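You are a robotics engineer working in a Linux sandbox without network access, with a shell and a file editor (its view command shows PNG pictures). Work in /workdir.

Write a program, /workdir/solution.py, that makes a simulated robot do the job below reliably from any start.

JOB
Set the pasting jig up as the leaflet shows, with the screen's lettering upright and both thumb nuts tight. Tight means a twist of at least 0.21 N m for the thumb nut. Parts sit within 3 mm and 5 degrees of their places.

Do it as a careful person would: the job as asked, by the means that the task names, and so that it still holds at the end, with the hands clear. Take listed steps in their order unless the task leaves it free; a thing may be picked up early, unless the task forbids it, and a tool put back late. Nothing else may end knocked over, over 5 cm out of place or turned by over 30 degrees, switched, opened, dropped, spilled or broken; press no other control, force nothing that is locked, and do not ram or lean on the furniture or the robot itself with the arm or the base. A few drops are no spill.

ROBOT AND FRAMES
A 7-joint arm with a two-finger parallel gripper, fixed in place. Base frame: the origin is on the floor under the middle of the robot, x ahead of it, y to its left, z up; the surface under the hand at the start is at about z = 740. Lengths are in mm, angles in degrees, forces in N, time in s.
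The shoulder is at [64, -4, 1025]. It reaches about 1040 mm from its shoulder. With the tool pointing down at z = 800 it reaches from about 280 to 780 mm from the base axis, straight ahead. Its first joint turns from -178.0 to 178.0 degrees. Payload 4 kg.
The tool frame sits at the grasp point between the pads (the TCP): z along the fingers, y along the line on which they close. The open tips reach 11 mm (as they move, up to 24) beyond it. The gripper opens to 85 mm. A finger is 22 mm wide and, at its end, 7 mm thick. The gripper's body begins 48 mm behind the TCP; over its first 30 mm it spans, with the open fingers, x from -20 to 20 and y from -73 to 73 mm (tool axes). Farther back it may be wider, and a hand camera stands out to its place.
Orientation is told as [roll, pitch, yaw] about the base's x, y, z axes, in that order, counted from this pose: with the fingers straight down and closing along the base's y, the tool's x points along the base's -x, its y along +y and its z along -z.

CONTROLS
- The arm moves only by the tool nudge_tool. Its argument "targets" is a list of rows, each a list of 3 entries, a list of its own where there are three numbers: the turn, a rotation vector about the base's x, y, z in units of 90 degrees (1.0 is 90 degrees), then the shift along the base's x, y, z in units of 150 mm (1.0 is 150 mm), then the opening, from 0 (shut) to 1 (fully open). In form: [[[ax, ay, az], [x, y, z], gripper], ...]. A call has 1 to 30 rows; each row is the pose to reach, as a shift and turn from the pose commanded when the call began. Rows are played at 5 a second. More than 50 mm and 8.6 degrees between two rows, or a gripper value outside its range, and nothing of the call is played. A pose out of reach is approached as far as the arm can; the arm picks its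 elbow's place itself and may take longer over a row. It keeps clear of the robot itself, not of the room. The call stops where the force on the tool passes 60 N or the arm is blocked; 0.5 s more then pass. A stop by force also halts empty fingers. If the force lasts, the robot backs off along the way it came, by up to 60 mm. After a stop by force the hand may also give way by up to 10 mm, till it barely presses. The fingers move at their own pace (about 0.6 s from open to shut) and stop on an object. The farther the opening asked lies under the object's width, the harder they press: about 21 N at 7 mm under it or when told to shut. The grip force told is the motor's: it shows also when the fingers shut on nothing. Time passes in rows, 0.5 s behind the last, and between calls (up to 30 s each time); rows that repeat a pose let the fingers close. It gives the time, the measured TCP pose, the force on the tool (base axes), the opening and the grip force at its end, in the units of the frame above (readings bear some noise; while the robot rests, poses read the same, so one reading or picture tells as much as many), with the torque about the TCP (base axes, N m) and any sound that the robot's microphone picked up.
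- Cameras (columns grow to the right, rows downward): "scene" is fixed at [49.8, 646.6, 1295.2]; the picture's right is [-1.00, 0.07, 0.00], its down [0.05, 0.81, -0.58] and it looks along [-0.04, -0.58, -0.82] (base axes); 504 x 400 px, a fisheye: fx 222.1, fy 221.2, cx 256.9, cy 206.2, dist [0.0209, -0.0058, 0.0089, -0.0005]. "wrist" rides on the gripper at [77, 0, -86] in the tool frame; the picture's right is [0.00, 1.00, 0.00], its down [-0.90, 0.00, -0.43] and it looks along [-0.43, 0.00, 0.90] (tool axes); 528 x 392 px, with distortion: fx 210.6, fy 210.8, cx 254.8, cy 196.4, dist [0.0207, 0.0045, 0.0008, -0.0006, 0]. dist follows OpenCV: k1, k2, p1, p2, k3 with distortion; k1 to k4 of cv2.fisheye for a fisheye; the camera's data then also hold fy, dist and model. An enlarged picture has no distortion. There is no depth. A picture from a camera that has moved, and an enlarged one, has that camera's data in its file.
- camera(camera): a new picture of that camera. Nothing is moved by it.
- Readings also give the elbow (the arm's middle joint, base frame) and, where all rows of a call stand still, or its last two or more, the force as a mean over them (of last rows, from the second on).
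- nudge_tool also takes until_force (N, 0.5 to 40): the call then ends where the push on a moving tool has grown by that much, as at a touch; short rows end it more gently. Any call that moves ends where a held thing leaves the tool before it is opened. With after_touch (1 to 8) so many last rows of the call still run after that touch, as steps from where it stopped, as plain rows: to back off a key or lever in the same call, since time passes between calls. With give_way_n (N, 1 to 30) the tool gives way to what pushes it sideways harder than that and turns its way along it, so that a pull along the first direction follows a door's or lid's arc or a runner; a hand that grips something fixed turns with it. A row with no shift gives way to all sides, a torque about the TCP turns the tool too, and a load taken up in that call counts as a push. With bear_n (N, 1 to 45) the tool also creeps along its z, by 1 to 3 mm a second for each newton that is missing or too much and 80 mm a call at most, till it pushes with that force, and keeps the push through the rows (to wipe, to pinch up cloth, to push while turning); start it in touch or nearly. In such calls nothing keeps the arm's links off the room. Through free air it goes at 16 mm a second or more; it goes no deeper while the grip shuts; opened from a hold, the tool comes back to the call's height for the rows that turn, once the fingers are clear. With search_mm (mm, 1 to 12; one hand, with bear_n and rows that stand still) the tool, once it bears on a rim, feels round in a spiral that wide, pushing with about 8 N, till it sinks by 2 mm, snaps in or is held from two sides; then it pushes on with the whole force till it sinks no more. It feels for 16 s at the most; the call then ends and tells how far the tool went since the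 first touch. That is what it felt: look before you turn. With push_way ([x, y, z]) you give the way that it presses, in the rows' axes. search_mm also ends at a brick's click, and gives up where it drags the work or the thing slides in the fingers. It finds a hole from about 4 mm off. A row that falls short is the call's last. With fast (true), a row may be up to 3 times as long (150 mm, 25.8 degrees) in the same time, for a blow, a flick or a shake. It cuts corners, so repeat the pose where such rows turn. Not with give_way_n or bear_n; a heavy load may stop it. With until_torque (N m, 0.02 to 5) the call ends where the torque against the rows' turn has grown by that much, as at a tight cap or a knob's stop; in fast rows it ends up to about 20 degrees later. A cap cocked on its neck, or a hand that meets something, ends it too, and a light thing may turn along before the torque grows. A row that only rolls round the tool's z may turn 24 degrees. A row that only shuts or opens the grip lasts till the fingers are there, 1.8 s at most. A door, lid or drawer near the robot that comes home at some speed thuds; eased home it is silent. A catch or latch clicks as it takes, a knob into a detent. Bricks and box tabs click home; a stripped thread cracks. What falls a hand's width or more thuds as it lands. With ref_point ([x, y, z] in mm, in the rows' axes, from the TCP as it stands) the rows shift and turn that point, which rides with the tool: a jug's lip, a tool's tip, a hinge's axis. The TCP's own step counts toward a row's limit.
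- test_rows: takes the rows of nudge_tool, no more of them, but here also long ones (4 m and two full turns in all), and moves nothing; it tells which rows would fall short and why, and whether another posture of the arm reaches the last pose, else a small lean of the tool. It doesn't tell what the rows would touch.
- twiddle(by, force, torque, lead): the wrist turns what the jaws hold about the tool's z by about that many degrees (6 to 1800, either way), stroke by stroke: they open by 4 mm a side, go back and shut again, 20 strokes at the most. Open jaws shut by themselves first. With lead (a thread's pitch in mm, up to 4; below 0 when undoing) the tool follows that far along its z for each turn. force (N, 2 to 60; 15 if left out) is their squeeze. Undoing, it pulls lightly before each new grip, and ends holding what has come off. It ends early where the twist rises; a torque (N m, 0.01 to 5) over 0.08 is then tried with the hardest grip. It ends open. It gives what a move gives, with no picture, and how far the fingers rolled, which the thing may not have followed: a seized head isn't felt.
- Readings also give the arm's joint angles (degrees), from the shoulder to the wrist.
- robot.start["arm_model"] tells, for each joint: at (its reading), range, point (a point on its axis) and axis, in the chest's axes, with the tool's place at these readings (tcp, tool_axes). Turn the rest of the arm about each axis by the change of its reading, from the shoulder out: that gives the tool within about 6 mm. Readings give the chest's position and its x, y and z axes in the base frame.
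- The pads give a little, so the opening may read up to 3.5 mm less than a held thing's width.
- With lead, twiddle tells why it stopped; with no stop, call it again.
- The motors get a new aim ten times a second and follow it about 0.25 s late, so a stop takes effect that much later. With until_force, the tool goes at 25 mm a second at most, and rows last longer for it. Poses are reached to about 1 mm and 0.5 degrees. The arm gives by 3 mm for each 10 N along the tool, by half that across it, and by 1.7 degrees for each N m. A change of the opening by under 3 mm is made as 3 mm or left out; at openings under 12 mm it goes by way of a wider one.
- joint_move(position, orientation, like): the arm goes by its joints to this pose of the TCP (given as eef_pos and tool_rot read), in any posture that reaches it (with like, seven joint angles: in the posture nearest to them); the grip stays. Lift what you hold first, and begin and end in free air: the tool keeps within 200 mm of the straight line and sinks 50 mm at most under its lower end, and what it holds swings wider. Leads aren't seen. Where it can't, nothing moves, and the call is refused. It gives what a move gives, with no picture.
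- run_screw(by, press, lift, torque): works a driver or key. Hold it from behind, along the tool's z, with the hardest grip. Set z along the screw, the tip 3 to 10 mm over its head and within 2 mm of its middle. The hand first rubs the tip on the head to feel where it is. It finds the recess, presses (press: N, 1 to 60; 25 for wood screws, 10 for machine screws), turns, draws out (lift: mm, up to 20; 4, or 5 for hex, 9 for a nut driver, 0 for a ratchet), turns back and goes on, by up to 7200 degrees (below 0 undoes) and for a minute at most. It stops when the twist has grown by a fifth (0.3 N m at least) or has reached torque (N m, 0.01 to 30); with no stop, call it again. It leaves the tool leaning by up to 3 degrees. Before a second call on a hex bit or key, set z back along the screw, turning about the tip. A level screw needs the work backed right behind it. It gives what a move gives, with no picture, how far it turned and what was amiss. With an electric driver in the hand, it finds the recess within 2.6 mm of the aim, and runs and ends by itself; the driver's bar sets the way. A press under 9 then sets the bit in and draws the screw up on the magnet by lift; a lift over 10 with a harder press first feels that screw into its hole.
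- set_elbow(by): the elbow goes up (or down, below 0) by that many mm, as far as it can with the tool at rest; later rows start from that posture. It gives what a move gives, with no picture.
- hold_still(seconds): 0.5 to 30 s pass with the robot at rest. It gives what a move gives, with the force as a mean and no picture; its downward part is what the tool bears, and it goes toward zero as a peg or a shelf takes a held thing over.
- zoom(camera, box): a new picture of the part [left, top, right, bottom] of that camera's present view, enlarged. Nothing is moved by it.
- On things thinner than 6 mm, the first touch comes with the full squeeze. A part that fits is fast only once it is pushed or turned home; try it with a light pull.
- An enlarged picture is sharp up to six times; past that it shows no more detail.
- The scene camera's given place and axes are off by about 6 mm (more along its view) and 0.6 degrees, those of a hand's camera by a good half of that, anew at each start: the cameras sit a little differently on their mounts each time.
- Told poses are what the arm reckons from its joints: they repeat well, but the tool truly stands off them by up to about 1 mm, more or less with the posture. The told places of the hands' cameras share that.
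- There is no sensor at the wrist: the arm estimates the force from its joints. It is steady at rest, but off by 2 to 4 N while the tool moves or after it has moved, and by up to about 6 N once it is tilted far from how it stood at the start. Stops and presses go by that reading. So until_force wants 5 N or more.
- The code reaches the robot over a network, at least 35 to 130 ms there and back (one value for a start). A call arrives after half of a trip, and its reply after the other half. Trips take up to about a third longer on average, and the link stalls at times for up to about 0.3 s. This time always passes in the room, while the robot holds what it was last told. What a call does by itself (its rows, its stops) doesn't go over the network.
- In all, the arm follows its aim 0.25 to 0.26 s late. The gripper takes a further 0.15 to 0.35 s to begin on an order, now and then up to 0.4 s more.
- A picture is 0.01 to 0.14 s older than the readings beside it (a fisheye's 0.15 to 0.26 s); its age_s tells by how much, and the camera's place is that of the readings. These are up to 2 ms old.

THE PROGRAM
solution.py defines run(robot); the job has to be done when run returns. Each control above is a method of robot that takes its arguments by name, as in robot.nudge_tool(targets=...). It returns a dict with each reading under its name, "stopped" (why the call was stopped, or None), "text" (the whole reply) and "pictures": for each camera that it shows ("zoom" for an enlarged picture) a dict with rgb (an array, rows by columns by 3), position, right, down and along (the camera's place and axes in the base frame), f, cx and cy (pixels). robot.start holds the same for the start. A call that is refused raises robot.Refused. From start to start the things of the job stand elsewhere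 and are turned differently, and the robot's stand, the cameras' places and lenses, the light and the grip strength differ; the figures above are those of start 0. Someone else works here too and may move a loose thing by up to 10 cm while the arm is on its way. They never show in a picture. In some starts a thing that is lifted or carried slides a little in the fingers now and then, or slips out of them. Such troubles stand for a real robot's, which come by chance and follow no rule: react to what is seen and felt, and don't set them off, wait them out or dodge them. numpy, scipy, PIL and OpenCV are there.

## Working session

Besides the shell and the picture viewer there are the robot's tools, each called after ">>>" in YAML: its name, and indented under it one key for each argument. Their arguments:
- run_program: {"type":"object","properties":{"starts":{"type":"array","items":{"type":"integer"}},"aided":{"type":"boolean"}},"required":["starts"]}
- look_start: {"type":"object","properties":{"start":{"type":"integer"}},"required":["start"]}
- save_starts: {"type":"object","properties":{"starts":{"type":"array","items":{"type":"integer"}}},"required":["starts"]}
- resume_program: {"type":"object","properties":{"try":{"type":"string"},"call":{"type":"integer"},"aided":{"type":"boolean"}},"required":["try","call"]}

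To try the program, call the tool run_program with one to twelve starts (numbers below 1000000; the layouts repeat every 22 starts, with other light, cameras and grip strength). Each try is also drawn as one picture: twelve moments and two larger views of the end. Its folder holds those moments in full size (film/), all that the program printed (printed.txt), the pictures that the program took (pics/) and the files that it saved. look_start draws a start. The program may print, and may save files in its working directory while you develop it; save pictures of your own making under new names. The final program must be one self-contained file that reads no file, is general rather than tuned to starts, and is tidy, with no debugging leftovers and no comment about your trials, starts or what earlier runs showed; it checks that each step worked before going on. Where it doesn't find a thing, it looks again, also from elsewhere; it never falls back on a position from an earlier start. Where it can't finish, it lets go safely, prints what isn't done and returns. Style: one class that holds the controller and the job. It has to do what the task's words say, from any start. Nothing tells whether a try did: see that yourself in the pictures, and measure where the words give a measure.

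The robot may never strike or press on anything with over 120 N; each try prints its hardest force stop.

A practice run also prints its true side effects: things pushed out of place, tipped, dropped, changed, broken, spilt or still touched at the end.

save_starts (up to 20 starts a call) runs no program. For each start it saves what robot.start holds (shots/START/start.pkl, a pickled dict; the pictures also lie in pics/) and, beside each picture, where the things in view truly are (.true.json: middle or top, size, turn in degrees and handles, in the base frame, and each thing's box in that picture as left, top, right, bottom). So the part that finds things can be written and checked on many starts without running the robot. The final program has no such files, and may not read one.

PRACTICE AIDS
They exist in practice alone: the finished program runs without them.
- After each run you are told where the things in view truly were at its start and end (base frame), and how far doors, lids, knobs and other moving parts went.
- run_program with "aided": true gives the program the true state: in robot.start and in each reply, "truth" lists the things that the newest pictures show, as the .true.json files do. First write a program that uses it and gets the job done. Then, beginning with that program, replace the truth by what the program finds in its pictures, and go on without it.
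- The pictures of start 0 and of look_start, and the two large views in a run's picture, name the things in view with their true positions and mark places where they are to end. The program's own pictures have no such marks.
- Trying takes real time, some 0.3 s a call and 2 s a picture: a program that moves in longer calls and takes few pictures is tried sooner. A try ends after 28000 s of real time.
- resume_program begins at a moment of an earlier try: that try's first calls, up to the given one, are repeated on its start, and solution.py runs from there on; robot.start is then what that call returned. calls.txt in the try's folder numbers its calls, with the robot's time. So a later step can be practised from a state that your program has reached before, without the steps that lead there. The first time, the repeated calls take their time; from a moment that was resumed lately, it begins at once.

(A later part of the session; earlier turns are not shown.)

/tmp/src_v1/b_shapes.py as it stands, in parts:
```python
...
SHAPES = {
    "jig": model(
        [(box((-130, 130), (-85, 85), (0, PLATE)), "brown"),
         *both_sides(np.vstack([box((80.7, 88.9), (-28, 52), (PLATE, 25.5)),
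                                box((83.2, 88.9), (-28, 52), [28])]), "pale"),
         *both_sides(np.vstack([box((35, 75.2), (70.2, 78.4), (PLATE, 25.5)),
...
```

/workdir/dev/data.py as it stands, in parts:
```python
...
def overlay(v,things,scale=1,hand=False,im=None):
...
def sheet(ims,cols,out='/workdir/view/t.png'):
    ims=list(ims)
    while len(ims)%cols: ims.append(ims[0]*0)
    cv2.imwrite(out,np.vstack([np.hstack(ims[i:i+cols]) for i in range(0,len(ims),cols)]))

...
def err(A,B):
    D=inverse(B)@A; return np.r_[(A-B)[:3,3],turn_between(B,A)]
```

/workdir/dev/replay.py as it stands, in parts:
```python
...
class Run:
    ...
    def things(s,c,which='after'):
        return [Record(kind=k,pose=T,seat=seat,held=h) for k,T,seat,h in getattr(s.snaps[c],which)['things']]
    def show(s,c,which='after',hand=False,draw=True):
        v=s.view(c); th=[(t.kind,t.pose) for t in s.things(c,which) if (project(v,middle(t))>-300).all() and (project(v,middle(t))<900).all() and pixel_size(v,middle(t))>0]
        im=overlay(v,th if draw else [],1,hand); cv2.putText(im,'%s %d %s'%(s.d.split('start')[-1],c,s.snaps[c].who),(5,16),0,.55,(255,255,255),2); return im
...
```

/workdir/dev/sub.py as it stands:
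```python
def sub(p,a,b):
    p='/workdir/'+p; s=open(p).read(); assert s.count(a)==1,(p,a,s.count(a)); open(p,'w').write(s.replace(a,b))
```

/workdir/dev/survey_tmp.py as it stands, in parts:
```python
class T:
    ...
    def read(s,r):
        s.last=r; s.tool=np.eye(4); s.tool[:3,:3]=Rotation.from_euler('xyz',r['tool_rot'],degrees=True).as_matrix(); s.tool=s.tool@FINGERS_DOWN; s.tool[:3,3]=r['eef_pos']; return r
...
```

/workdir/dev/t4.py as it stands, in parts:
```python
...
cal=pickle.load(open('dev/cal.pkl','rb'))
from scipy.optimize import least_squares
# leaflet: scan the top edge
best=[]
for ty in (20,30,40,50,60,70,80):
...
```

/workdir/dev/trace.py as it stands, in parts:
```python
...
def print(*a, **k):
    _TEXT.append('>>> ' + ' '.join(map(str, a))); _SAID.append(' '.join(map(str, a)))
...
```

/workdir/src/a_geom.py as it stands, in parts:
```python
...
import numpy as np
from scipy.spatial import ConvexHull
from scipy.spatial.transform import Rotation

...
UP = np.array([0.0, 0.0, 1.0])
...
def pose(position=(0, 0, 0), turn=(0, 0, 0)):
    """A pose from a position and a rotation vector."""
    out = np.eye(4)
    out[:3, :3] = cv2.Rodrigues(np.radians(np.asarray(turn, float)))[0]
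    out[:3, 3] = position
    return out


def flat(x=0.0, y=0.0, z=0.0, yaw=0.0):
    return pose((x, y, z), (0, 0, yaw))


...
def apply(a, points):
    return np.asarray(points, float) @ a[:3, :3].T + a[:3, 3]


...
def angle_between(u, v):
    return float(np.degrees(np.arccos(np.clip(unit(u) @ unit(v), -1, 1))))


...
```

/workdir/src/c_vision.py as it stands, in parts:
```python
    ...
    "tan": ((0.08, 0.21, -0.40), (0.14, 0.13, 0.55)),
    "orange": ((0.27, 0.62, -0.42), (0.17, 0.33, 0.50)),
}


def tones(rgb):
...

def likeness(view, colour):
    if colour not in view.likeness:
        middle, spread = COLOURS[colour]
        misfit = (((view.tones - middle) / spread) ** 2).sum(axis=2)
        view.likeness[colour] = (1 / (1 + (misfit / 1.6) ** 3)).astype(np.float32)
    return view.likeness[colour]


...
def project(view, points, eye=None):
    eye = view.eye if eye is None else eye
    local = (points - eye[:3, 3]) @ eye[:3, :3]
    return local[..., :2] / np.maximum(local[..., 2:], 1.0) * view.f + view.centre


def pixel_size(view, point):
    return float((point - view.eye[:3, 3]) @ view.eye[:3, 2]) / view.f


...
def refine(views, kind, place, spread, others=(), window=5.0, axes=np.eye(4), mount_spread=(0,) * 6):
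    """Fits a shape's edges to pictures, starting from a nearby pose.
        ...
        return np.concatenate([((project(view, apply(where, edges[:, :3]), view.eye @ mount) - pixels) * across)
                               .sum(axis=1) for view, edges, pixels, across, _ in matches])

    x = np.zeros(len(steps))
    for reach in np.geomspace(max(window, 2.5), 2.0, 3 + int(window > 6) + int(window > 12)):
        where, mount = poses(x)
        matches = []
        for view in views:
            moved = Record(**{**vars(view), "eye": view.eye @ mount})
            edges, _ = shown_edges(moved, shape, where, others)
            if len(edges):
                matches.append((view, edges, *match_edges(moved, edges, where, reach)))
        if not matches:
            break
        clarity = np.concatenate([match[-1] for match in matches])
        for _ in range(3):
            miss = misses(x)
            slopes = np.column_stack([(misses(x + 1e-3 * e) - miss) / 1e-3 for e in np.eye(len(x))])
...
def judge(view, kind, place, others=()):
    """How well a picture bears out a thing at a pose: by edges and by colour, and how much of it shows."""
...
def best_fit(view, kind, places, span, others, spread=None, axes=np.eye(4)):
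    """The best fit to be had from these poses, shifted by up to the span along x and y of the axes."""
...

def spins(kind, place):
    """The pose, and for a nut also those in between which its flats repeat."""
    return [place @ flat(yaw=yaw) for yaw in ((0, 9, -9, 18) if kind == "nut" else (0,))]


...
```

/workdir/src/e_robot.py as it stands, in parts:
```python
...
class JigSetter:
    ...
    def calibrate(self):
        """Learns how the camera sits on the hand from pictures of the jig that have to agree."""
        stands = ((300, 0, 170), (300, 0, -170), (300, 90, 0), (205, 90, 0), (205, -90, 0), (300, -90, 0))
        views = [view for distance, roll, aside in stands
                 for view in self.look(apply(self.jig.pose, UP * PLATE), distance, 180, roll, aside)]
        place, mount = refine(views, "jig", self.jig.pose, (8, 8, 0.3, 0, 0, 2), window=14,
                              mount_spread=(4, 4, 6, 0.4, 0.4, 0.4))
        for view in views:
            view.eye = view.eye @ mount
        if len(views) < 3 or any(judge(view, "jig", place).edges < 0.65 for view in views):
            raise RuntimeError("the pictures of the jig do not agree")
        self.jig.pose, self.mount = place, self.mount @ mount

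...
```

View /workdir/view/t.png

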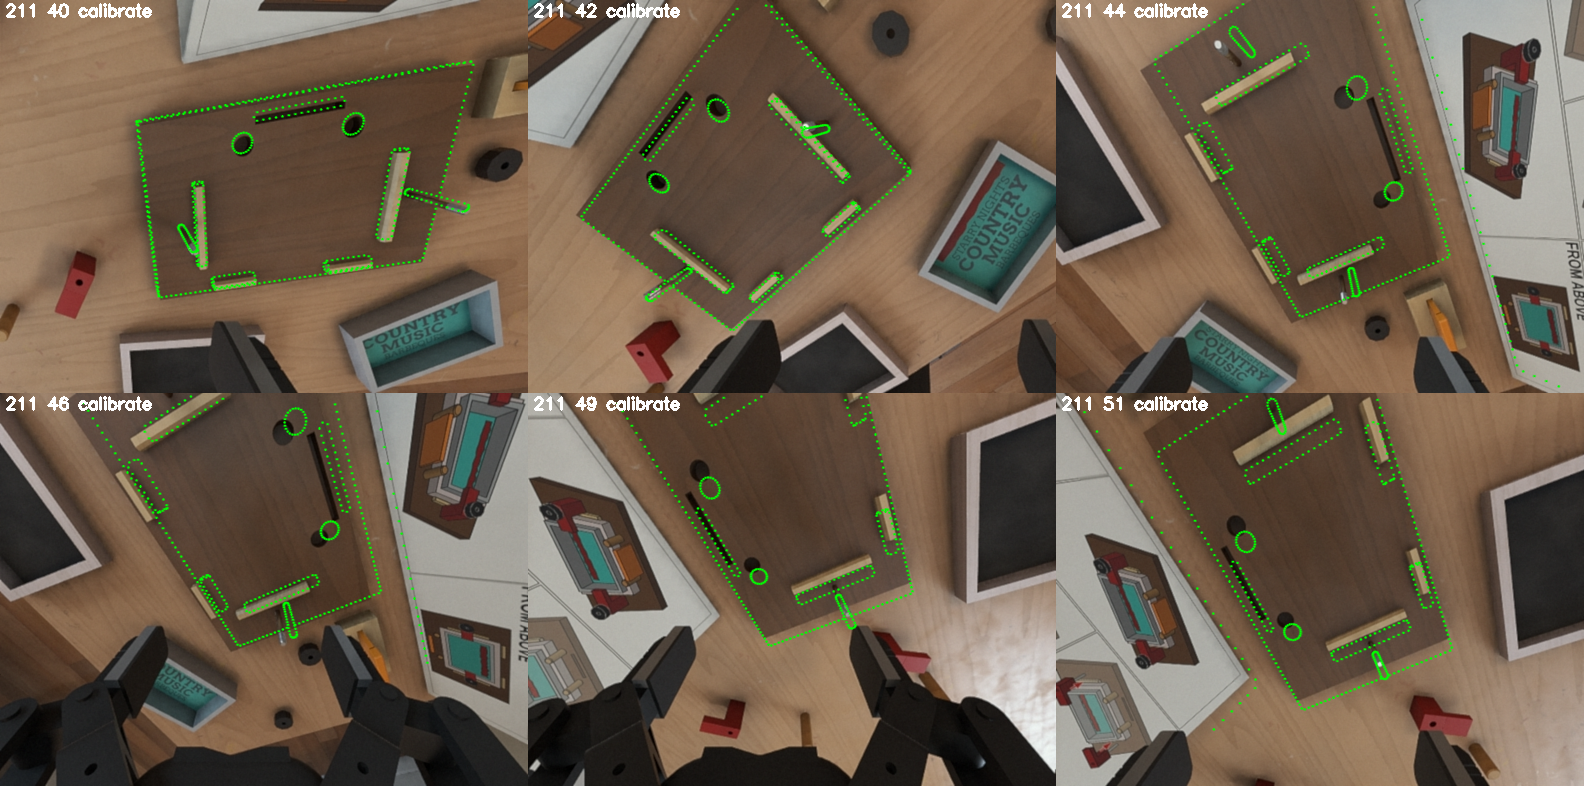

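```bash
cd /workdir && python3 - <<'EOF'
exec(open('/workdir/dev/sub.py').read())
sub('src/c_vision.py','''def spins(kind, place):''','''def agreement(views, kind, place):
    """The pose of a thing on the bench, and the camera's correction, on which pictures from all round agree."""
    corners = SHAPES[kind].corners
    turned = [place @ flat(yaw=yaw) for yaw in (0, 3, -3)]
    shown = [project(view, apply(best_fit(view, kind, turned, 36, (), (6, 6, 6, 0, 0, 3)).pose, corners)) for view in views]

    def poses(x):
        return place @ flat(*x[:2] * 8, 0, x[2] * 2), pose(x[3:6] * MOUNT_SPREAD[:3], x[6:] * MOUNT_SPREAD[3:])

    def misses(x):
        where, mount = poses(x)
        return np.concatenate([x, *((project(view, apply(where, corners), view.eye @ mount) - pixels).ravel() / 4
                                    for view, pixels in zip(views, shown))])

    place, rough = poses(least_squares(misses, np.zeros(9), loss="cauchy").x)
    place, fine = refine([corrected(view, rough) for view in views], kind, place, (8, 8, 0.3, 0, 0, 2), window=8,
                         mount_spread=MOUNT_SPREAD)
    return place, rough @ fine


def spins(kind, place):''')
sub('src/c_vision.py','''            moved = Record(**{**vars(view), "eye": view.eye @ mount})
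''','''            moved = corrected(view, mount)
''')
sub('src/c_vision.py','''def likeness(view, colour):''','''def corrected(view, mount):
    return Record(**{**vars(view), "eye": view.eye @ mount})


def likeness(view, colour):''')
sub('src/c_vision.py','''    "orange": ((0.27, 0.62, -0.42), (0.17, 0.33, 0.50)),
}
''','''    "orange": ((0.27, 0.62, -0.42), (0.17, 0.33, 0.50)),
}
MOUNT_SPREAD = (4.0, 4.0, 6.0, 0.4, 0.4, 0.4)
''')
sub('src/a_geom.py','from scipy.spatial import ConvexHull\n','from scipy.optimize import least_squares\nfrom scipy.spatial import ConvexHull\n')
sub('src/e_robot.py','''        place, mount = refine(views, "jig", self.jig.pose, (8, 8, 0.3, 0, 0, 2), window=14,
                              mount_spread=(4, 4, 6, 0.4, 0.4, 0.4))
        for view in views:
            view.eye = view.eye @ mount
        if len(views) < 3 or any(judge(view, "jig", place).edges < 0.65 for view in views):
''','''        place, mount = agreement(views, "jig", self.jig.pose)
        if sum(judge(corrected(view, mount), "jig", place).edges > 0.7 for view in views) < max(3, len(views) - 1):
''')
EOF
cat > dev/t21.py <<'EOF'
exec(open('/workdir/dev/replay.py').read())
for d in sorted(glob.glob('/workdir/runs/02[35]_*'))[int(sys.argv[1])::2]:
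    r=Run(d); cs=[c for c,n in r.snaps.items() if n.who=='calibrate'][:6]; vs=[r.view(c) for c in cs]
    J=[t.pose for t in r.things(cs[0],'state') if t.kind=='jig'][0]; t0=time.time()
    P,M=agreement(vs,'jig',J); old=r.snaps[cs[-1]].after['mount']
    print(d[-12:],'%.1f'%(time.time()-t0),err(M,np.eye(4)),err(M,old),P[:3,3],[round(judge(corrected(v,M),'jig',P).edges,2) for v in vs],flush=True)
EOF
export OMP_NUM_THREADS=1; (python3 dev/t21.py 0 > /tmp/a.txt 2>&1 &  python3 dev/t21.py 1 > /tmp/b.txt 2>&1; wait); cat /tmp/a.txt /tmp/b.txt | sort
```

```text
023_start202 1.0 [ 1.59 -2.51 -2.59  0.    0.08 -0.33] [ 0.01  0.   -0.   -0.   -0.   -0.  ] [453.81 506.16 740.  ] [0.94, 0.88, 0.94, 0.9, 0.92, 0.96]
023_start203 1.1 [-0.99  0.98 -2.97  0.29  0.04  0.01] [-0.    0.02  0.    0.    0.   -0.  ] [353.68 604.22 740.05] [0.93, 0.93, 0.9, 0.91, 0.87, 0.93]
023_start204 1.0 [-3.   -1.27  2.37 -0.05  0.03 -0.02] [-0.   -0.01  0.   -0.    0.   -0.  ] [405.84 605.17 739.97] [0.89, 0.81, 0.94, 0.89, 0.91, 0.95]
023_start206 0.9 [-3.53  0.03  4.11  0.18 -0.03 -0.13] [-0.01  0.01  0.01  0.    0.    0.  ] [306.16 603.93 739.9 ] [0.92, 0.93, 0.95, 0.93, 0.95, 0.98]
023_start208 1.0 [ 2.41  0.14 -3.8  -0.26 -0.2  -0.1 ] [ 0.02  0.   -0.01 -0.   -0.   -0.  ] [356.38 553.88 740.  ] [0.93, 0.94, 0.92, 0.94, 0.89, 0.93]
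023_start210 1.0 [ 1.68 -0.13  0.07 -0.28 -0.11  0.16] [ 0.   -0.01 -0.   -0.   -0.    0.  ] [ 454.8  -403.66  740.  ] [0.96, 0.9, 0.97, 0.92, 0.95, 0.96]
025_start199 0.9 [-0.75  1.21  1.31  0.33  0.1  -0.01] [ 0.    0.03  0.01  0.01  0.   -0.  ] [644.1  141.59 739.98] [0.9, 0.92, 0.97, 0.95, 0.94, 0.94]
025_start200 0.9 [ 3.75  0.89  0.79 -0.11  0.19  0.15] [ 0.01  0.01  0.    0.   -0.   -0.  ] [655.74 194.77 740.  ] [0.92, 0.94, 0.97, 0.9, 0.9, 0.97]
025_start202 0.9 [ 1.96 -2.8  -2.5  -0.05  0.03 -0.32] [ 0.01 -0.01 -0.01 -0.   -0.   -0.  ] [453.71 506.22 740.  ] [0.95, 0.88, 0.95, 0.89, 0.91, 0.95]
025_start204 1.0 [-2.44 -0.92  2.71  0.02 -0.06 -0.04] [-0.01 -0.01  0.01 -0.    0.    0.  ] [405.94 605.12 739.94] [0.91, 0.82, 0.94, 0.89, 0.92, 0.97]
025_start205 0.9 [2.55 1.18 2.56 0.01 0.01 0.38] [ 0.01  0.02  0.01  0.   -0.    0.  ] [355.85 555.56 740.  ] [0.89, 0.91, 0.95, 0.88, 0.9, 0.97]
025_start207 0.9 [-4.12  0.83 -0.45 -0.16  0.14  0.23] [-0.02 -0.01 -0.01 -0.    0.    0.  ] [366.55 524.43 740.  ] [0.92, 0.9, 0.94, 0.85, 0.87, 0.91]
025_start208 0.9 [ 2.2   0.12 -3.74 -0.24 -0.17 -0.08] [ 0.01  0.   -0.01 -0.   -0.   -0.  ] [356.25 553.92 740.01] [0.93, 0.93, 0.94, 0.94, 0.9, 0.94]
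025_start209 0.9 [ 2.11  2.43  3.67  0.13 -0.13  0.05] [ 0.01  0.02  0.01  0.01 -0.    0.  ] [407.2  504.65 740.  ] [0.93, 0.93, 0.96, 0.91, 0.93, 0.98]
025_start211 0.9 [ 6.85  1.11  3.56 -0.08  0.35 -0.15] [ 6.85  1.11  3.56 -0.08  0.35 -0.15] [322.4  555.26 740.01] [0.88, 0.92, 0.94, 0.88, 0.98, 0.98]
025_start212 0.9 [-1.74 -2.5  -4.89  0.09  0.21 -0.08] [-0.01 -0.02 -0.01 -0.    0.    0.  ] [402.71 504.85 739.99] [0.92, 0.94, 0.93, 0.9, 0.89, 0.98]
025_start213 0.9 [ 0.94 -1.67  0.42 -0.2   0.41 -0.23] [-0.   -0.02 -0.   -0.    0.   -0.  ] [354.55 556.04 740.01] [0.89, 0.93, 0.97, 0.98, 0.97, 0.99]
025_start215 0.9 [ 2.8   2.15 -2.42 -0.01  0.34  0.12] [-0.    0.01 -0.01  0.    0.    0.  ] [405.35 553.82 740.05] [0.88, 0.88, 0.92, 0.9, 0.9, 0.92]
```

```bash
cd /workdir && for s in 212 213 199 200 215 205 208 209; do echo "== $s"; awk '/PLAN squeegee/{f=1} f' runs/025_start$s/trace.txt | grep -v "  jig \|SEATED [lr]" | cut -c1-170 | head -26; done
```

```text
== 212
[372  822] PLAN squeegee direct cost 54 w 9 tilt 30 roll 123/-40 tilt2 30
[375  828]   part squeegee True [ 0.9  -0.52 -0.5  -0.01 -0.21 -0.18] 0.99/0.63/0.87 0.99/0.63/0.87
[378  834]  grasped 9.2 45.1
[383  848]   held [-4.06  0.68  5.52  0.1  -3.65 -0.12] 0.73/0.50/0.85 0.94/0.65/0.85
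[388  853]   held [-0.23 -0.55 -0.01  0.19  0.15  0.29] 0.93/0.57/0.91 0.93/0.57/0.91
[394  857]   held [ 0.09  0.16  0.18  0.1  -0.05  0.04] 0.95/0.53/0.87 0.98/0.59/0.90
[397  861]   lower True from [ 0.37  0.1  18.67  0.12 -0.19 -0.14] to [-1.12 -0.09 -0.52  0.03  0.51 -0.2 ]
[397  861]  inserted squeegee [-1.12 -0.09 -0.52]
[410  875]    failed inspect 0.90/0.50/0.32 0.63/0.70/0.69
>>> the squeegee does not sit in its place
[416  882] near [403. 432. 774.] [('squeegee', [404.0, 435.0, 774.0], 8)] missing []
[416  882] search [('squeegee', [404.0, 435.0, 774.0], 8)] missing []
[417  882] PLAN squeegee direct cost 3 w 9 tilt 8 roll -55/-51 tilt2 0
[419  896]   part squeegee True [ 0.71 -0.6  -0.16 -0.34 -0.04  0.12] 1.00/0.64/0.88 1.00/0.64/0.88
[425  904]  grasped 8.8 44.5
[428  908]   held [-1.01  0.41  1.44  0.18 -0.47 -0.25] 0.90/0.48/0.90 0.97/0.54/0.89
[433  913]   held [-0.55 -0.06  0.37 -0.08 -0.38 -0.13] 0.93/0.40/0.89 0.95/0.42/0.88
[436  917]   lower True from [-0.2   0.26 17.61  0.19  0.26 -0.19] to [-0.59  0.62  0.21 -0.11  0.16 -0.2 ]
[436  917]  inserted squeegee [-0.59  0.62  0.21]
[445  927]  SEATED squeegee [0.27 0.2  0.06] 2.2 0.95/0.60
[460  938]  SEATED squeegee [-0.07 -0.99 -0.16] 2.3 1.00/0.75
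== 213
[340  791] PLAN squeegee direct cost 94 w 9 tilt 35 roll -19/-77 tilt2 35
[343  796]   part squeegee True [ 0.06 -1.12 -0.75  0.04 -0.03  0.15] 1.00/0.94/1.00 1.00/0.94/1.00
[346  802]  grasped 9.1 27.5
[350  812]   held [-2.38 -0.22  1.89 -0.12 -0.08  0.05] 0.94/0.56/0.79 0.94/0.56/0.79
[354  816]   held [-0.21 -0.67 -0.56  0.   -0.34  0.05] 0.95/0.64/0.75 0.95/0.64/0.75
[360  820]   held [ 0.11  0.82  0.25 -0.12 -0.13  0.08] 0.88/0.56/0.79 0.89/0.57/0.79
[363  823]    ~ stopped in row 9: TOUCH F [1.5, 1.8, 3.1] w 9.1
[363  823]   lower False from [-0.43 -1.11 18.15 -0.21  0.04 -0.08] to [-0.71 -0.62 10.08 -0.2  -0.16 -0.18]
[364  825]  inserted squeegee [-1.47 -0.64  0.71]
[377  840]    failed inspect 0.88/0.40/0.30 0.70/0.83/1.00
>>> the squeegee does not sit in its place
[383  847] near [355. 483. 774.] [('squeegee', [354.0, 486.0, 774.0], 9)] missing []
[383  847] search [('squeegee', [354.0, 486.0, 774.0], 9)] missing []
[384  847] PLAN squeegee direct cost 3 w 9 tilt 9 roll -62/-59 tilt2 0
[387  862]   part squeegee True [ 0.37 -0.31  0.77 -0.01 -0.04  0.27] 1.00/0.57/0.89 0.70/0.72/0.89
[390  867]  grasped 8.9 28.0
[393  872]   held [-2.05 -0.64  1.63  0.48 -1.53  0.54] 0.80/0.39/0.91 0.95/0.44/0.90
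[398  877]   held [ 0.18  0.05 -0.03 -0.02 -0.1  -0.7 ] 0.95/0.34/0.91 0.96/0.30/0.86
[404  881]   held [ 0.35  0.29 -0.3  -0.19  0.29 -0.12] 0.94/0.34/0.92 0.97/0.39/0.91
[410  884]   held [ 0.02 -0.1  -0.    0.06 -0.01  0.1 ] 0.94/0.40/0.91 0.94/0.40/0.91
[413  888]   lower True from [-0.2  -0.02 18.36 -0.11  0.19 -0.  ] to [-0.08  0.71 -0.34  0.19 -0.01  0.1 ]
[413  888]  inserted squeegee [-0.08  0.71 -0.34]
[419  894]  SEATED squeegee [0.19 0.53 0.07] 0.6 1.00/0.63
[434  908]  SEATED squeegee [0.02 1.08 0.02] 0.7 0.96/0.50
== 199
[326  808] PLAN squeegee direct cost 39 w 9 tilt 15 roll -37/-63 tilt2 15
[329  813]   part squeegee True [ 0.18 -0.23 -0.73 -0.08 -0.13 -0.  ] 1.00/0.87/0.88 0.99/0.79/0.88
[332  818]  grasped 8.8 26.6
[335  824]   held [-5.65 -1.77 -0.03  1.11 -6.44  0.3 ] 0.92/0.68/0.85 0.99/0.59/0.74
[340  829]   held [ 5.72  1.91 -1.09 -1.6   5.58 -0.63] 0.88/0.67/0.88 0.93/0.75/0.87
[345  832]   held [ 0.06  0.   -0.13  0.05  0.34 -0.01] 0.91/0.68/0.88 0.94/0.68/0.88
[348  836]   lower True from [ 0.09 -0.54 18.06 -0.37 -0.31 -0.11] to [-0.71  0.    0.23  0.05 -0.03 -0.18]
[348  836]  inserted squeegee [-0.71  0.    0.23]
[361  850]    failed inspect 0.91/0.56/0.30 0.61/0.68/0.70
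>>> the squeegee does not sit in its place
[367  857] near [592.  90. 774.] [('squeegee', [590.0, 89.0, 774.0], 9)] missing []
[367  857] search [('squeegee', [590.0, 89.0, 774.0], 9)] missing []
[368  857] PLAN squeegee direct cost 3 w 9 tilt 9 roll -51/-55 tilt2 0
[371  872]   part squeegee True [ 0.27 -0.35  0.28 -0.08  0.1  -0.12] 1.00/0.60/0.88 1.00/0.60/0.88
[374  877]  grasped 8.8 26.4
[377  881]   held [-1.88 -0.57  1.51 -0.4  -1.    0.75] 0.84/0.46/0.88 0.99/0.47/0.82
[382  886]   held [ 0.7  -0.24 -0.82 -0.03 -0.11  0.06] 0.89/0.32/0.83 0.94/0.28/0.83
[385  888]    ~ stopped in row 8: TOUCH F [0.1, 1.8, -0.1] w 8.8
[385  888]   lower False from [-0.03 -0.4  17.91  0.1   0.04  0.03] to [ 0.98 -0.55 12.61 -0.04 -0.24 -0.07]
[386  894]    ~ the tool went since the first touch: [-1.7, -0.2, -13.1] | stopped in row 3: it sank and bears again, or is held from two sides; the commanded pose is now
[386  894]  inserted squeegee [-1.73  1.58 -0.04]
[392  899]  SEATED squeegee [-0.29 -0.56  0.51] 0.7 1.00/0.56
[407  911]  SEATED squeegee [-0.35  0.31  0.21] 0.5 0.97/0.57
== 200
[332  823] PLAN squeegee direct cost 3 w 9 tilt 0 roll -85/70 tilt2 0
[335  830]   part squeegee True [-0.1  -0.06  0.04  0.06  0.06  0.09] 1.00/0.96/0.83 1.00/0.96/0.83
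[338  835]  grasped 8.6 37.4
[342  844]   held [-2.97  0.6   1.22 -0.09 -1.13 -0.14] 0.79/0.75/0.92 0.94/0.72/0.83
[347  849]   held [ 0.59 -0.12 -0.76  0.18 -0.08  0.34] 0.94/0.79/0.83 0.94/0.79/0.83
[350  854]   lower True from [ 0.48 -0.34 18.74 -0.15  0.27 -0.58] to [-0.28 -0.24 -0.06 -0.25 -0.03 -0.19]
[350  854]  inserted squeegee [-0.28 -0.24 -0.06]
[362  867]    failed inspect 0.95/0.46/0.34 0.66/0.94/1.00
>>> the squeegee does not sit in its place
[368  875] near [582. 193. 773.] [('squeegee', [584.0, 194.0, 774.0], 9)] missing []
[368  875] search [('squeegee', [584.0, 194.0, 774.0], 9)] missing []
[369  875] PLAN squeegee direct cost 4 w 9 tilt 9 roll 72/70 tilt2 0
[372  891]   part squeegee True [ 0.36  0.26  0.53  0.02 -0.1  -0.38] 0.99/0.70/0.85 1.00/0.75/0.85
[375  897]  grasped 8.6 37.5
[378  901]   held [-2.24  0.76  1.58 -0.06 -1.34 -0.09] 0.79/0.83/0.85 0.95/0.81/0.83
[383  906]   held [ 0.23 -0.04 -0.36  0.17  0.04 -0.09] 0.97/0.79/0.83 0.97/0.79/0.83
[386  910]   lower True from [-0.18  0.27 17.69 -0.03  0.36  0.23] to [-0.35 -0.44  0.39 -0.03  0.06 -0.37]
[386  910]  inserted squeegee [-0.35 -0.44  0.39]
[392  916]  SEATED squeegee [-0.46 -0.18  0.33] 0.6 0.98/0.94
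[407  930]  SEATED squeegee [0.18 1.5  0.1 ] 0.4 0.93/0.34
== 215
[406  848] PLAN squeegee direct cost 47 w 9 tilt 25 roll 136/-49 tilt2 25
[410  855]   part squeegee True [ 0.07  0.31 -0.05 -0.03 -0.19  0.16] 0.91/0.51/0.77 0.90/0.51/0.77
[414  861]  grasped 9.2 21.6
[419  874]   held [-1.46  1.46  1.77 -0.41 -0.63  0.38] 0.88/0.78/0.83 0.98/0.73/0.83
[424  879]   held [ 0.52  0.06 -0.35 -0.09  0.07 -0.1 ] 0.96/0.47/0.83 0.96/0.47/0.83
[427  881]    ~ stopped in row 8: TOUCH F [-0.2, -1.1, 1.2] w 9.2
[427  881]   lower False from [ 0.67 -0.28 17.47 -0.38 -0.21  0.01] to [ 0.67  0.09 11.99 -0.08  0.06  0.49]
[428  890]    ~ the tool went since the first touch: [0.9, -1.4, -8.2] | stopped in row 3: it sank and bears again, or is held from two sides; the commanded pose is now t
[429  892]    ~ stopped in row 5: TOUCH F [-0.6, -0.2, 0.9] w 9.2
[432  896]   held [ 7.05 -0.43 -7.41  0.19 12.42  0.18] 0.65/0.72/0.84 0.89/0.83/1.00
[437  903]   held [ 6.61  0.38 -2.8  -0.21  5.88  0.17] 0.85/0.35/0.84 0.97/0.36/0.84
[442  905]   held [-4.16 -0.13 -0.33  0.21 -4.89  0.06] 0.79/0.16/0.84 0.85/0.18/0.82
[448  909]   held [ 0.49  0.31 -0.21 -0.19  0.01 -0.14] 0.81/0.25/0.81 0.86/0.22/0.85
[453  911]   held [-0.    0.01  0.11  0.    0.13 -0.13] 0.84/0.19/0.85 0.84/0.13/1.00
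[456  914]    ~ stopped in row 7: TOUCH F [0.0, -1.7, 0.2] w 9.2
[456  914]   lower False from [-0.52  0.28 18.32  0.3  -0.04 -0.04] to [-0.03  0.01 14.32  0.15 -0.02  0.09]
[457  922]    ~ the tool went since the first touch: [2.8, -1.5, -13.7] | stopped in row 3: it sank and bears again, or is held from two sides; the commanded pose is now 
[457  922]  inserted squeegee [ 3.68 -1.02  0.35]
[463  928]  SEATED squeegee [-0.24 -0.   -0.5 ] 2.2 0.94/0.52
[470  935]  SEATED squeegee [-0.01  1.71 -0.15] 2.2 0.87/0.35
== 205
[361  810] PLAN squeegee direct cost 68 w 9 tilt 25 roll -21/-72 tilt2 25
[364  815]   part squeegee True [-0.12 -0.31  0.03 -0.01  0.02  0.15] 1.00/0.95/1.00 1.00/0.95/1.00
[367  820]  grasped 8.8 31.3
[371  828]   held [-1.26 -0.55 -0.28 -0.09 -0.78  0.  ] 0.96/0.56/0.79 0.96/0.56/0.79
[375  832]   held [-0.28  0.16 -0.12 -0.1  -0.4  -0.05] 0.90/0.56/0.79 0.90/0.56/0.79
[378  835]   lower True from [ 0.22  0.45 18.    0.08  0.22  0.5 ] to [ 0.05  0.42  0.12  0.08 -0.08  0.1 ]
[378  835]  inserted squeegee [0.05 0.42 0.12]
[384  841]  SEATED squeegee [ 0.13 -0.21 -0.6 ] 1.0 1.00/0.90
[388  846]  SEATED squeegee [-0.57  0.74 -0.48] 0.7 0.84/0.62
== 208
[337  821] PLAN squeegee direct cost 13 w 9 tilt 5 roll -48/-61 tilt2 5
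[339  825]   part squeegee True [-0.86 -0.71  0.7   0.09  0.04  0.1 ] 0.99/0.91/0.86 0.89/0.92/0.86
[345  834]  grasped 9.0 26.5
[348  839]   held [-0.9   1.03  1.05  0.83 -0.79 -0.04] 0.63/0.56/0.84 0.99/0.53/0.82
[353  844]   held [-0.08  0.05 -0.07 -0.2  -0.24 -0.11] 0.99/0.31/0.82 0.99/0.31/0.82
[356  848]   lower True from [-0.22 -0.1  18.69 -0.23  0.09 -0.3 ] to [-0.64 -0.48 -0.22 -0.23  0.39  0.2 ]
[356  848]  inserted squeegee [-0.64 -0.48 -0.22]
[362  854]  SEATED squeegee [ 0.36 -0.34  0.02] 0.7 1.00/0.66
[366  859]  SEATED squeegee [ 0.25  0.01 -0.13] 0.7 0.95/0.59
== 209
[342  796] PLAN squeegee direct cost 37 w 9 tilt 15 roll -35/-58 tilt2 15
[345  801]   part squeegee True [-0.29 -0.46 -0.01 -0.19 -0.16  0.02] 1.00/0.91/0.88 1.00/0.91/0.88
[350  808]  grasped 8.8 33.9
[353  814]   held [ 0.31 -0.06 -0.62  0.67 -0.52  0.09] 0.92/0.63/0.84 0.97/0.65/0.84
[358  819]   held [ 0.02  0.29 -0.26 -0.22  0.02 -0.26] 0.97/0.54/0.84 0.96/0.54/0.84
[361  823]   lower True from [-0.52 -0.44 18.18 -0.14  0.01  0.57] to [ 0.57  0.43 -0.53 -0.04  0.11  0.1 ]
[361  823]  inserted squeegee [ 0.57  0.43 -0.53]
[367  829]  SEATED squeegee [ 0.43 -0.14  0.03] 0.7 1.00/0.95
[371  834]  SEATED squeegee [0.33 0.62 0.04] 0.7 0.97/0.65
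```

```bash
cd /workdir && cat > /tmp/v.py <<'EOF'
exec(open('/workdir/dev/replay.py').read())
ims=[]
for d,lo,hi,sel in (('025_start212',372,460,(386,402,405,408,412,419)),('025_start207',335,490,())):
    r=Run(d)
    for c,n in r.snaps.items():
        if lo<=c<=hi:
            t=[t for t in n.truth if 'orange' in t['name']]
            if t and d.endswith('212'): print(c,n.who,t[0]['centre'],t[0]['tilt'],t[0]['yaw'])
    print({k:v for k,v in t[0].items()} if t else '')
r=Run('025_start212'); cs=[c for c,n in r.snaps.items() if 375<=c<=419]; print([(c,r.snaps[c].who) for c in cs])
EOF
python3 /tmp/v.py; python3 dev/replay.py 025_start212 375r 386r 403r 419r 025_start207 338r 347
```

```text
375 grasp [618.0, 578.0, 773.0] 0 -2.0
383 locate_held [402.0, 432.0, 836.0] 2 -180.0
384 line_up [402.0, 432.0, 836.0] 2 -180.0
385 line_up [402.0, 432.0, 836.0] 2 -180.0
388 locate_held [409.0, 432.0, 793.0] 1 180.0
389 line_up [409.0, 432.0, 793.0] 1 180.0
390 line_up [409.0, 432.0, 793.0] 1 180.0
394 locate_held [407.0, 432.0, 793.0] 1 -180.0
395 line_up [407.0, 432.0, 793.0] 1 -180.0
396 line_up [407.0, 432.0, 793.0] 1 -180.0
402 inspect [406.0, 435.0, 774.0] 9 180.0
403 inspect [406.0, 435.0, 774.0] 9 180.0
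406 inspect [406.0, 435.0, 774.0] 9 180.0
407 inspect [406.0, 435.0, 774.0] 9 180.0
409 inspect [406.0, 435.0, 774.0] 9 180.0
410 inspect [406.0, 435.0, 774.0] 9 180.0
412 search_near [406.0, 435.0, 774.0] 9 180.0
414 search_near [406.0, 435.0, 774.0] 9 180.0
416 search_near [406.0, 435.0, 774.0] 9 180.0
419 grasp [406.0, 435.0, 774.0] 9 180.0
428 locate_held [405.0, 430.0, 838.0] 0 180.0
429 line_up [405.0, 430.0, 838.0] 0 180.0
430 line_up [405.0, 430.0, 838.0] 0 180.0
433 locate_held [406.0, 432.0, 792.0] 1 179.0
434 line_up [406.0, 432.0, 792.0] 1 179.0
435 line_up [406.0, 432.0, 792.0] 1 179.0
441 inspect [406.0, 433.0, 774.0] 2 180.0
442 inspect [406.0, 433.0, 774.0] 2 180.0
444 inspect [406.0, 433.0, 774.0] 2 180.0
445 inspect [406.0, 433.0, 774.0] 2 180.0
447 inspect [406.0, 433.0, 774.0] 2 180.0
448 inspect [406.0, 433.0, 774.0] 2 180.0
450 inspect [406.0, 433.0, 774.0] 2 180.0
451 inspect [406.0, 433.0, 774.0] 2 180.0
453 inspect [406.0, 433.0, 774.0] 2 180.0
454 inspect [406.0, 433.0, 774.0] 2 180.0
456 inspect [406.0, 433.0, 774.0] 2 180.0
457 inspect [406.0, 433.0, 774.0] 2 180.0
459 inspect [406.0, 433.0, 774.0] 2 180.0
460 inspect [406.0, 433.0, 774.0] 2 180.0
{'name': 'orange squeegee', 'centre': [406.0, 433.0, 774.0], 'size': [70.0, 9.0, 56.0], 'yaw': 180.0, 'tilt': 2, 'foot_top_z': [746.0, 802.0]}
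{'name': 'orange squeegee', 'centre': [364.0, 597.0, 774.0], 'size': [70.0, 9.0, 56.0], 'yaw': 2.0, 'tilt': 4, 'foot_top_z': [746.0, 802.0]}
[(375, 'grasp'), (383, 'locate_held'), (384, 'line_up'), (385, 'line_up'), (388, 'locate_held'), (389, 'line_up'), (390, 'line_up'), (394, 'locate_held'), (395, 'line_up'), (396, 'line_up'), (402, 'inspect'), (403, 'inspect'), (406, 'inspect'), (407, 'inspect'), (409, 'inspect'), (410, 'inspect'), (412, 'search_near'), (414, 'search_near'), (416, 'search_near'), (419, 'grasp')]Traceback (most recent call last):
  File "/workdir/dev/replay.py", line 24, in <module>
    else: ims.append(r.show(int(a.rstrip('sr')),'state' if a[-1]=='s' else 'after',draw=a[-1]!='r'))
                     ~~~~~~^^^^^^^^^^^^^^^^^^^^^^^^^^^^^^^^^^^^^^^^^^^^^^^^^^^^^^^^^^^^^^^^^^^^^^^^
  File "/workdir/dev/replay.py", line 17, in show
    v=s.view(c); th=[(t.kind,t.pose) for t in s.things(c,which) if (project(v,middle(t))>-300).all() and (project(v,middle(t))<900).all() and pixel_size(v,middle(t))>0]
  File "/workdir/dev/replay.py", line 12, in view
    n=s.snaps[c]; st=n.state; p=load_pic(n.file)
      ~~~~~~~^^^
KeyError: 386
```

```bash
cd /workdir && python3 dev/replay.py 025_start212 375r 388r 402r 409r 025_start207 338r 347
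```

```text
(no output)
```

View /workdir/view/t.png

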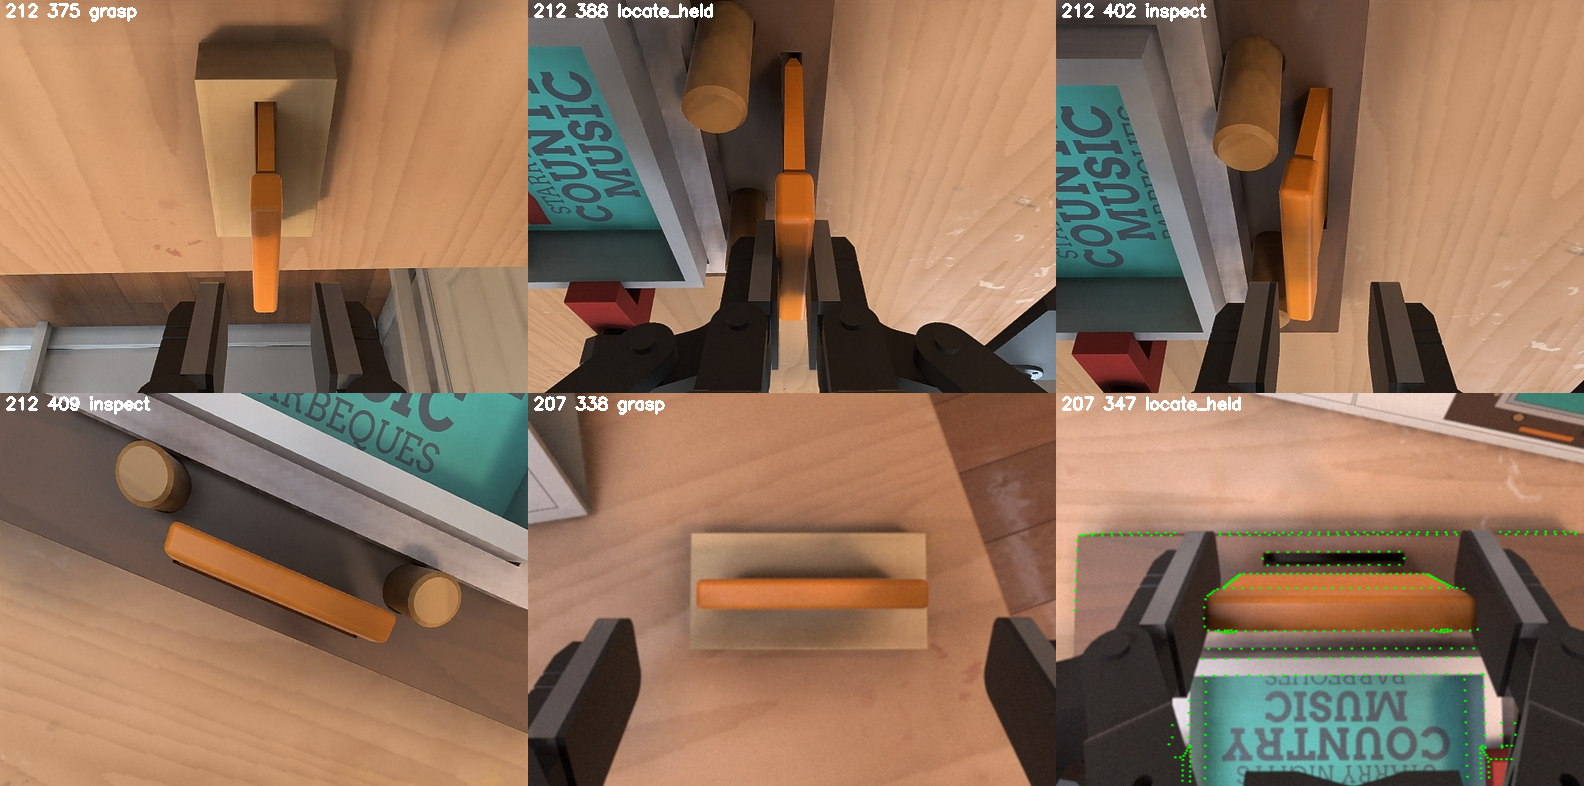

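```bash
cd /workdir && cat > /tmp/v.py <<'EOF'
exec(open('/workdir/dev/replay.py').read())
ims=[]
def crop(r,c,sc=3,w=130,h=230,draw=True,off=(0,0)):
    v=r.view(c); T=[t.pose for t in r.things(c) if t.kind=='squeegee'][0]
    im=overlay(v,[('squeegee',T)] if draw else [],sc); u=(project(v,apply(T,SHAPES['squeegee'].centre))+off)*sc
    return cv2.getRectSubPix(im,(2*w,3*h+100),tuple(map(float,u)))
for d,cs in (('025_start212',(388,)),('025_start200',(347,)),('025_start208',(353,))):
    r=Run(d)
    for c in cs: ims+= [crop(r,c,draw=False,off=(0,20)),crop(r,c,off=(0,20))]
sheet(ims,6)
r=Run('025_start204'); print([(c,n.who) for c,n in r.snaps.items() if c>555])
EOF
python3 /tmp/v.py
```

```text
[(560, 'grasp'), (569, 'locate_held'), (581, 'grasp'), (584, 'search_near'), (586, 'search_near'), (588, 'search_near'), (590, 'search_near'), (592, 'search_near'), (594, 'search_near'), (596, 'search_near'), (598, 'search_near'), (600, 'search_near'), (602, 'search_near'), (604, 'search_near'), (606, 'search_near'), (608, 'search_near'), (610, 'search_near'), (612, 'search_near'), (614, 'search_near'), (616, 'search_near'), (618, 'search_near'), (620, 'search_near'), (622, 'search_near'), (624, 'search_near'), (626, 'search_near'), (628, 'search_near'), (630, 'search_near'), (632, 'withdraw')]
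```

View /workdir/view/t.png

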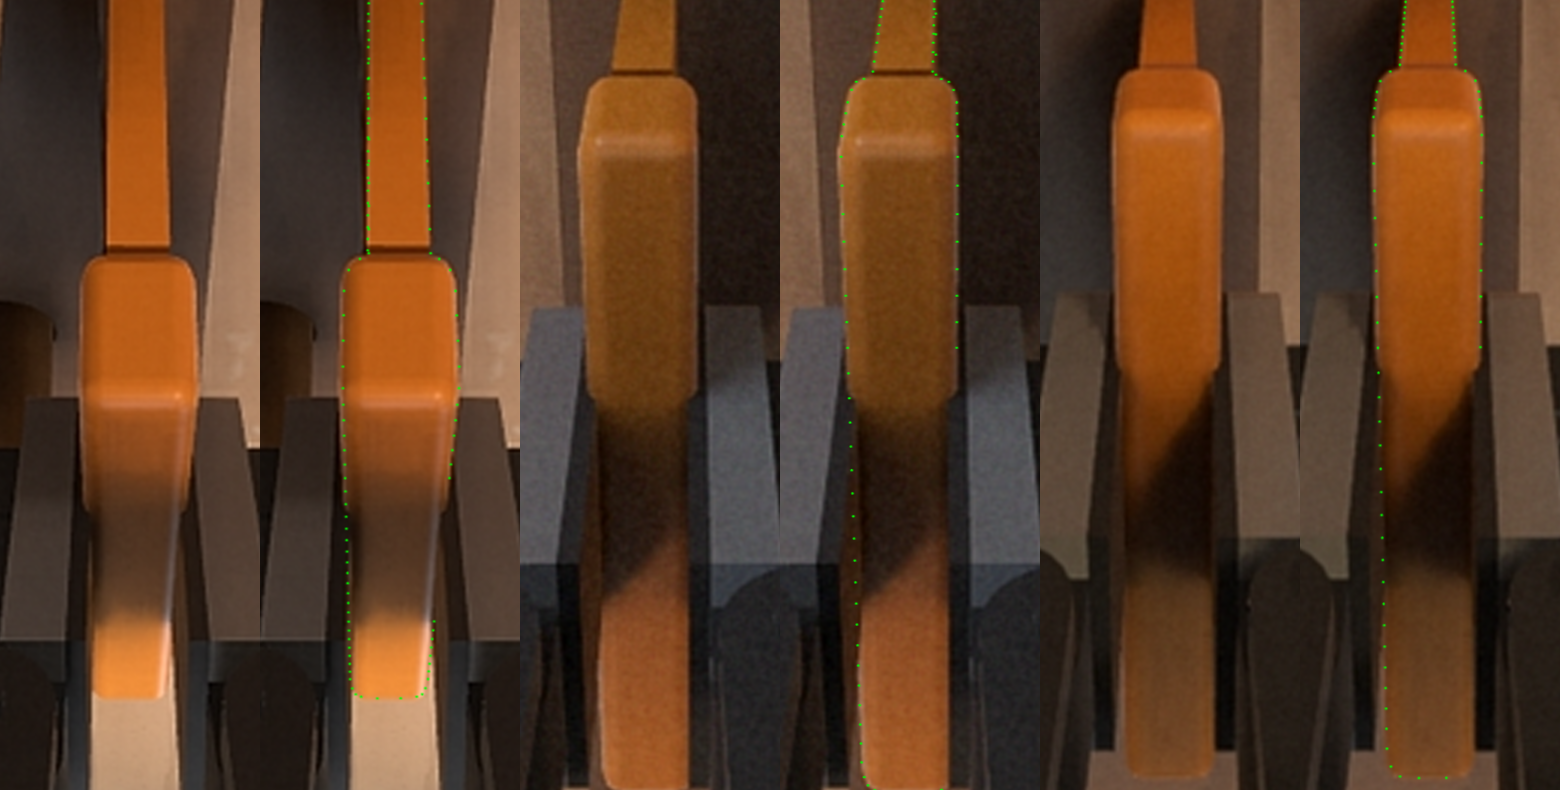

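```bash
cd /workdir && cat > /tmp/v.py <<'EOF'
exec(open('/workdir/dev/replay.py').read())
ims=[]
def crop(r,c,sc=6,w=260,draw=True):
    v=r.view(c); T=[t.pose for t in r.things(c) if t.kind=='squeegee'][0]
    im=overlay(v,[('squeegee',T)] if draw else [],sc)
    P=min((apply(T,(x,0,3)) for x in (-35,35)),key=lambda p:np.linalg.norm(p-v.eye[:3,3])); u=project(v,P)*sc
    print(pixel_size(v,P)/sc, angle_between(P-v.eye[:3,3],-UP))
    return cv2.getRectSubPix(im,(w,393),tuple(map(float,u)))
for d,cs in (('025_start212',(388,)),('025_start213',(350,)),('025_start202',(384,))):
    r=Run(d)
    for c in cs: ims+= [crop(r,c,draw=False,w=264),crop(r,c,w=264)]
r=Run('025_start204')
top=np.hstack(ims); bot=np.hstack([r.show(c,draw=d) for c,d in ((581,False),(586,False),(588,True))])
cv2.imwrite('view/t.png',np.vstack([top,bot]))
EOF
python3 /tmp/v.py; awk '/STAGED/{f=1} f' runs/025_start204/trace.txt | grep -v "  jig " | cut -c1-190 | head -14
```

```text
0.049818554539931274 39.04918279537926
0.049818554539931274 39.04918279537926
0.06486395740845916 8.469661270898646
0.06486395740845916 8.469661270898646
0.040807545402884025 35.540782477645564
0.040807545402884025 35.540782477645564
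[556 1083] PLAN squeegee STAGED cost 142 w 70 tilt 55 roll -127/61 tilt2 55
[560 1094]   part squeegee True [-0.18  0.27  0.34 -0.05 -0.01  0.94] 0.97/0.75/0.72 0.98/0.75/0.72
[564 1100]  grasped 69.9 26.8
[569 1114]   held [-0.73  0.96  0.22  0.04 -0.86  0.5 ] 0.79/0.73/0.92 0.83/0.73/0.93
[571 1120]    ~ stopped in row 16: TOUCH F [0.3, -1.8, 0.5] w 69.9
[575 1125]  put down
[576 1125] PLAN squeegee direct cost 1 w 9 tilt 0 roll -2/-74 tilt2 0
[581 1134]   part squeegee False [0. 0. 0. 0. 0. 0.] 0.28/0.65/1.00 0.44/0.84/0.71
[581 1134]    failed grasp 0.28/0.65/1.00 0.44/0.84/0.71
>>> the squeegee is not where it was
[588 1143] near [290. 432. 768.] [('squeegee', [309.0, 421.0, 743.0], 87)] missing []
[588 1143] search [('squeegee', [309.0, 421.0, 743.0], 87)] missing []
[588 1143]    failed choose 
>>> the hand cannot take the squeegee where it lies
```

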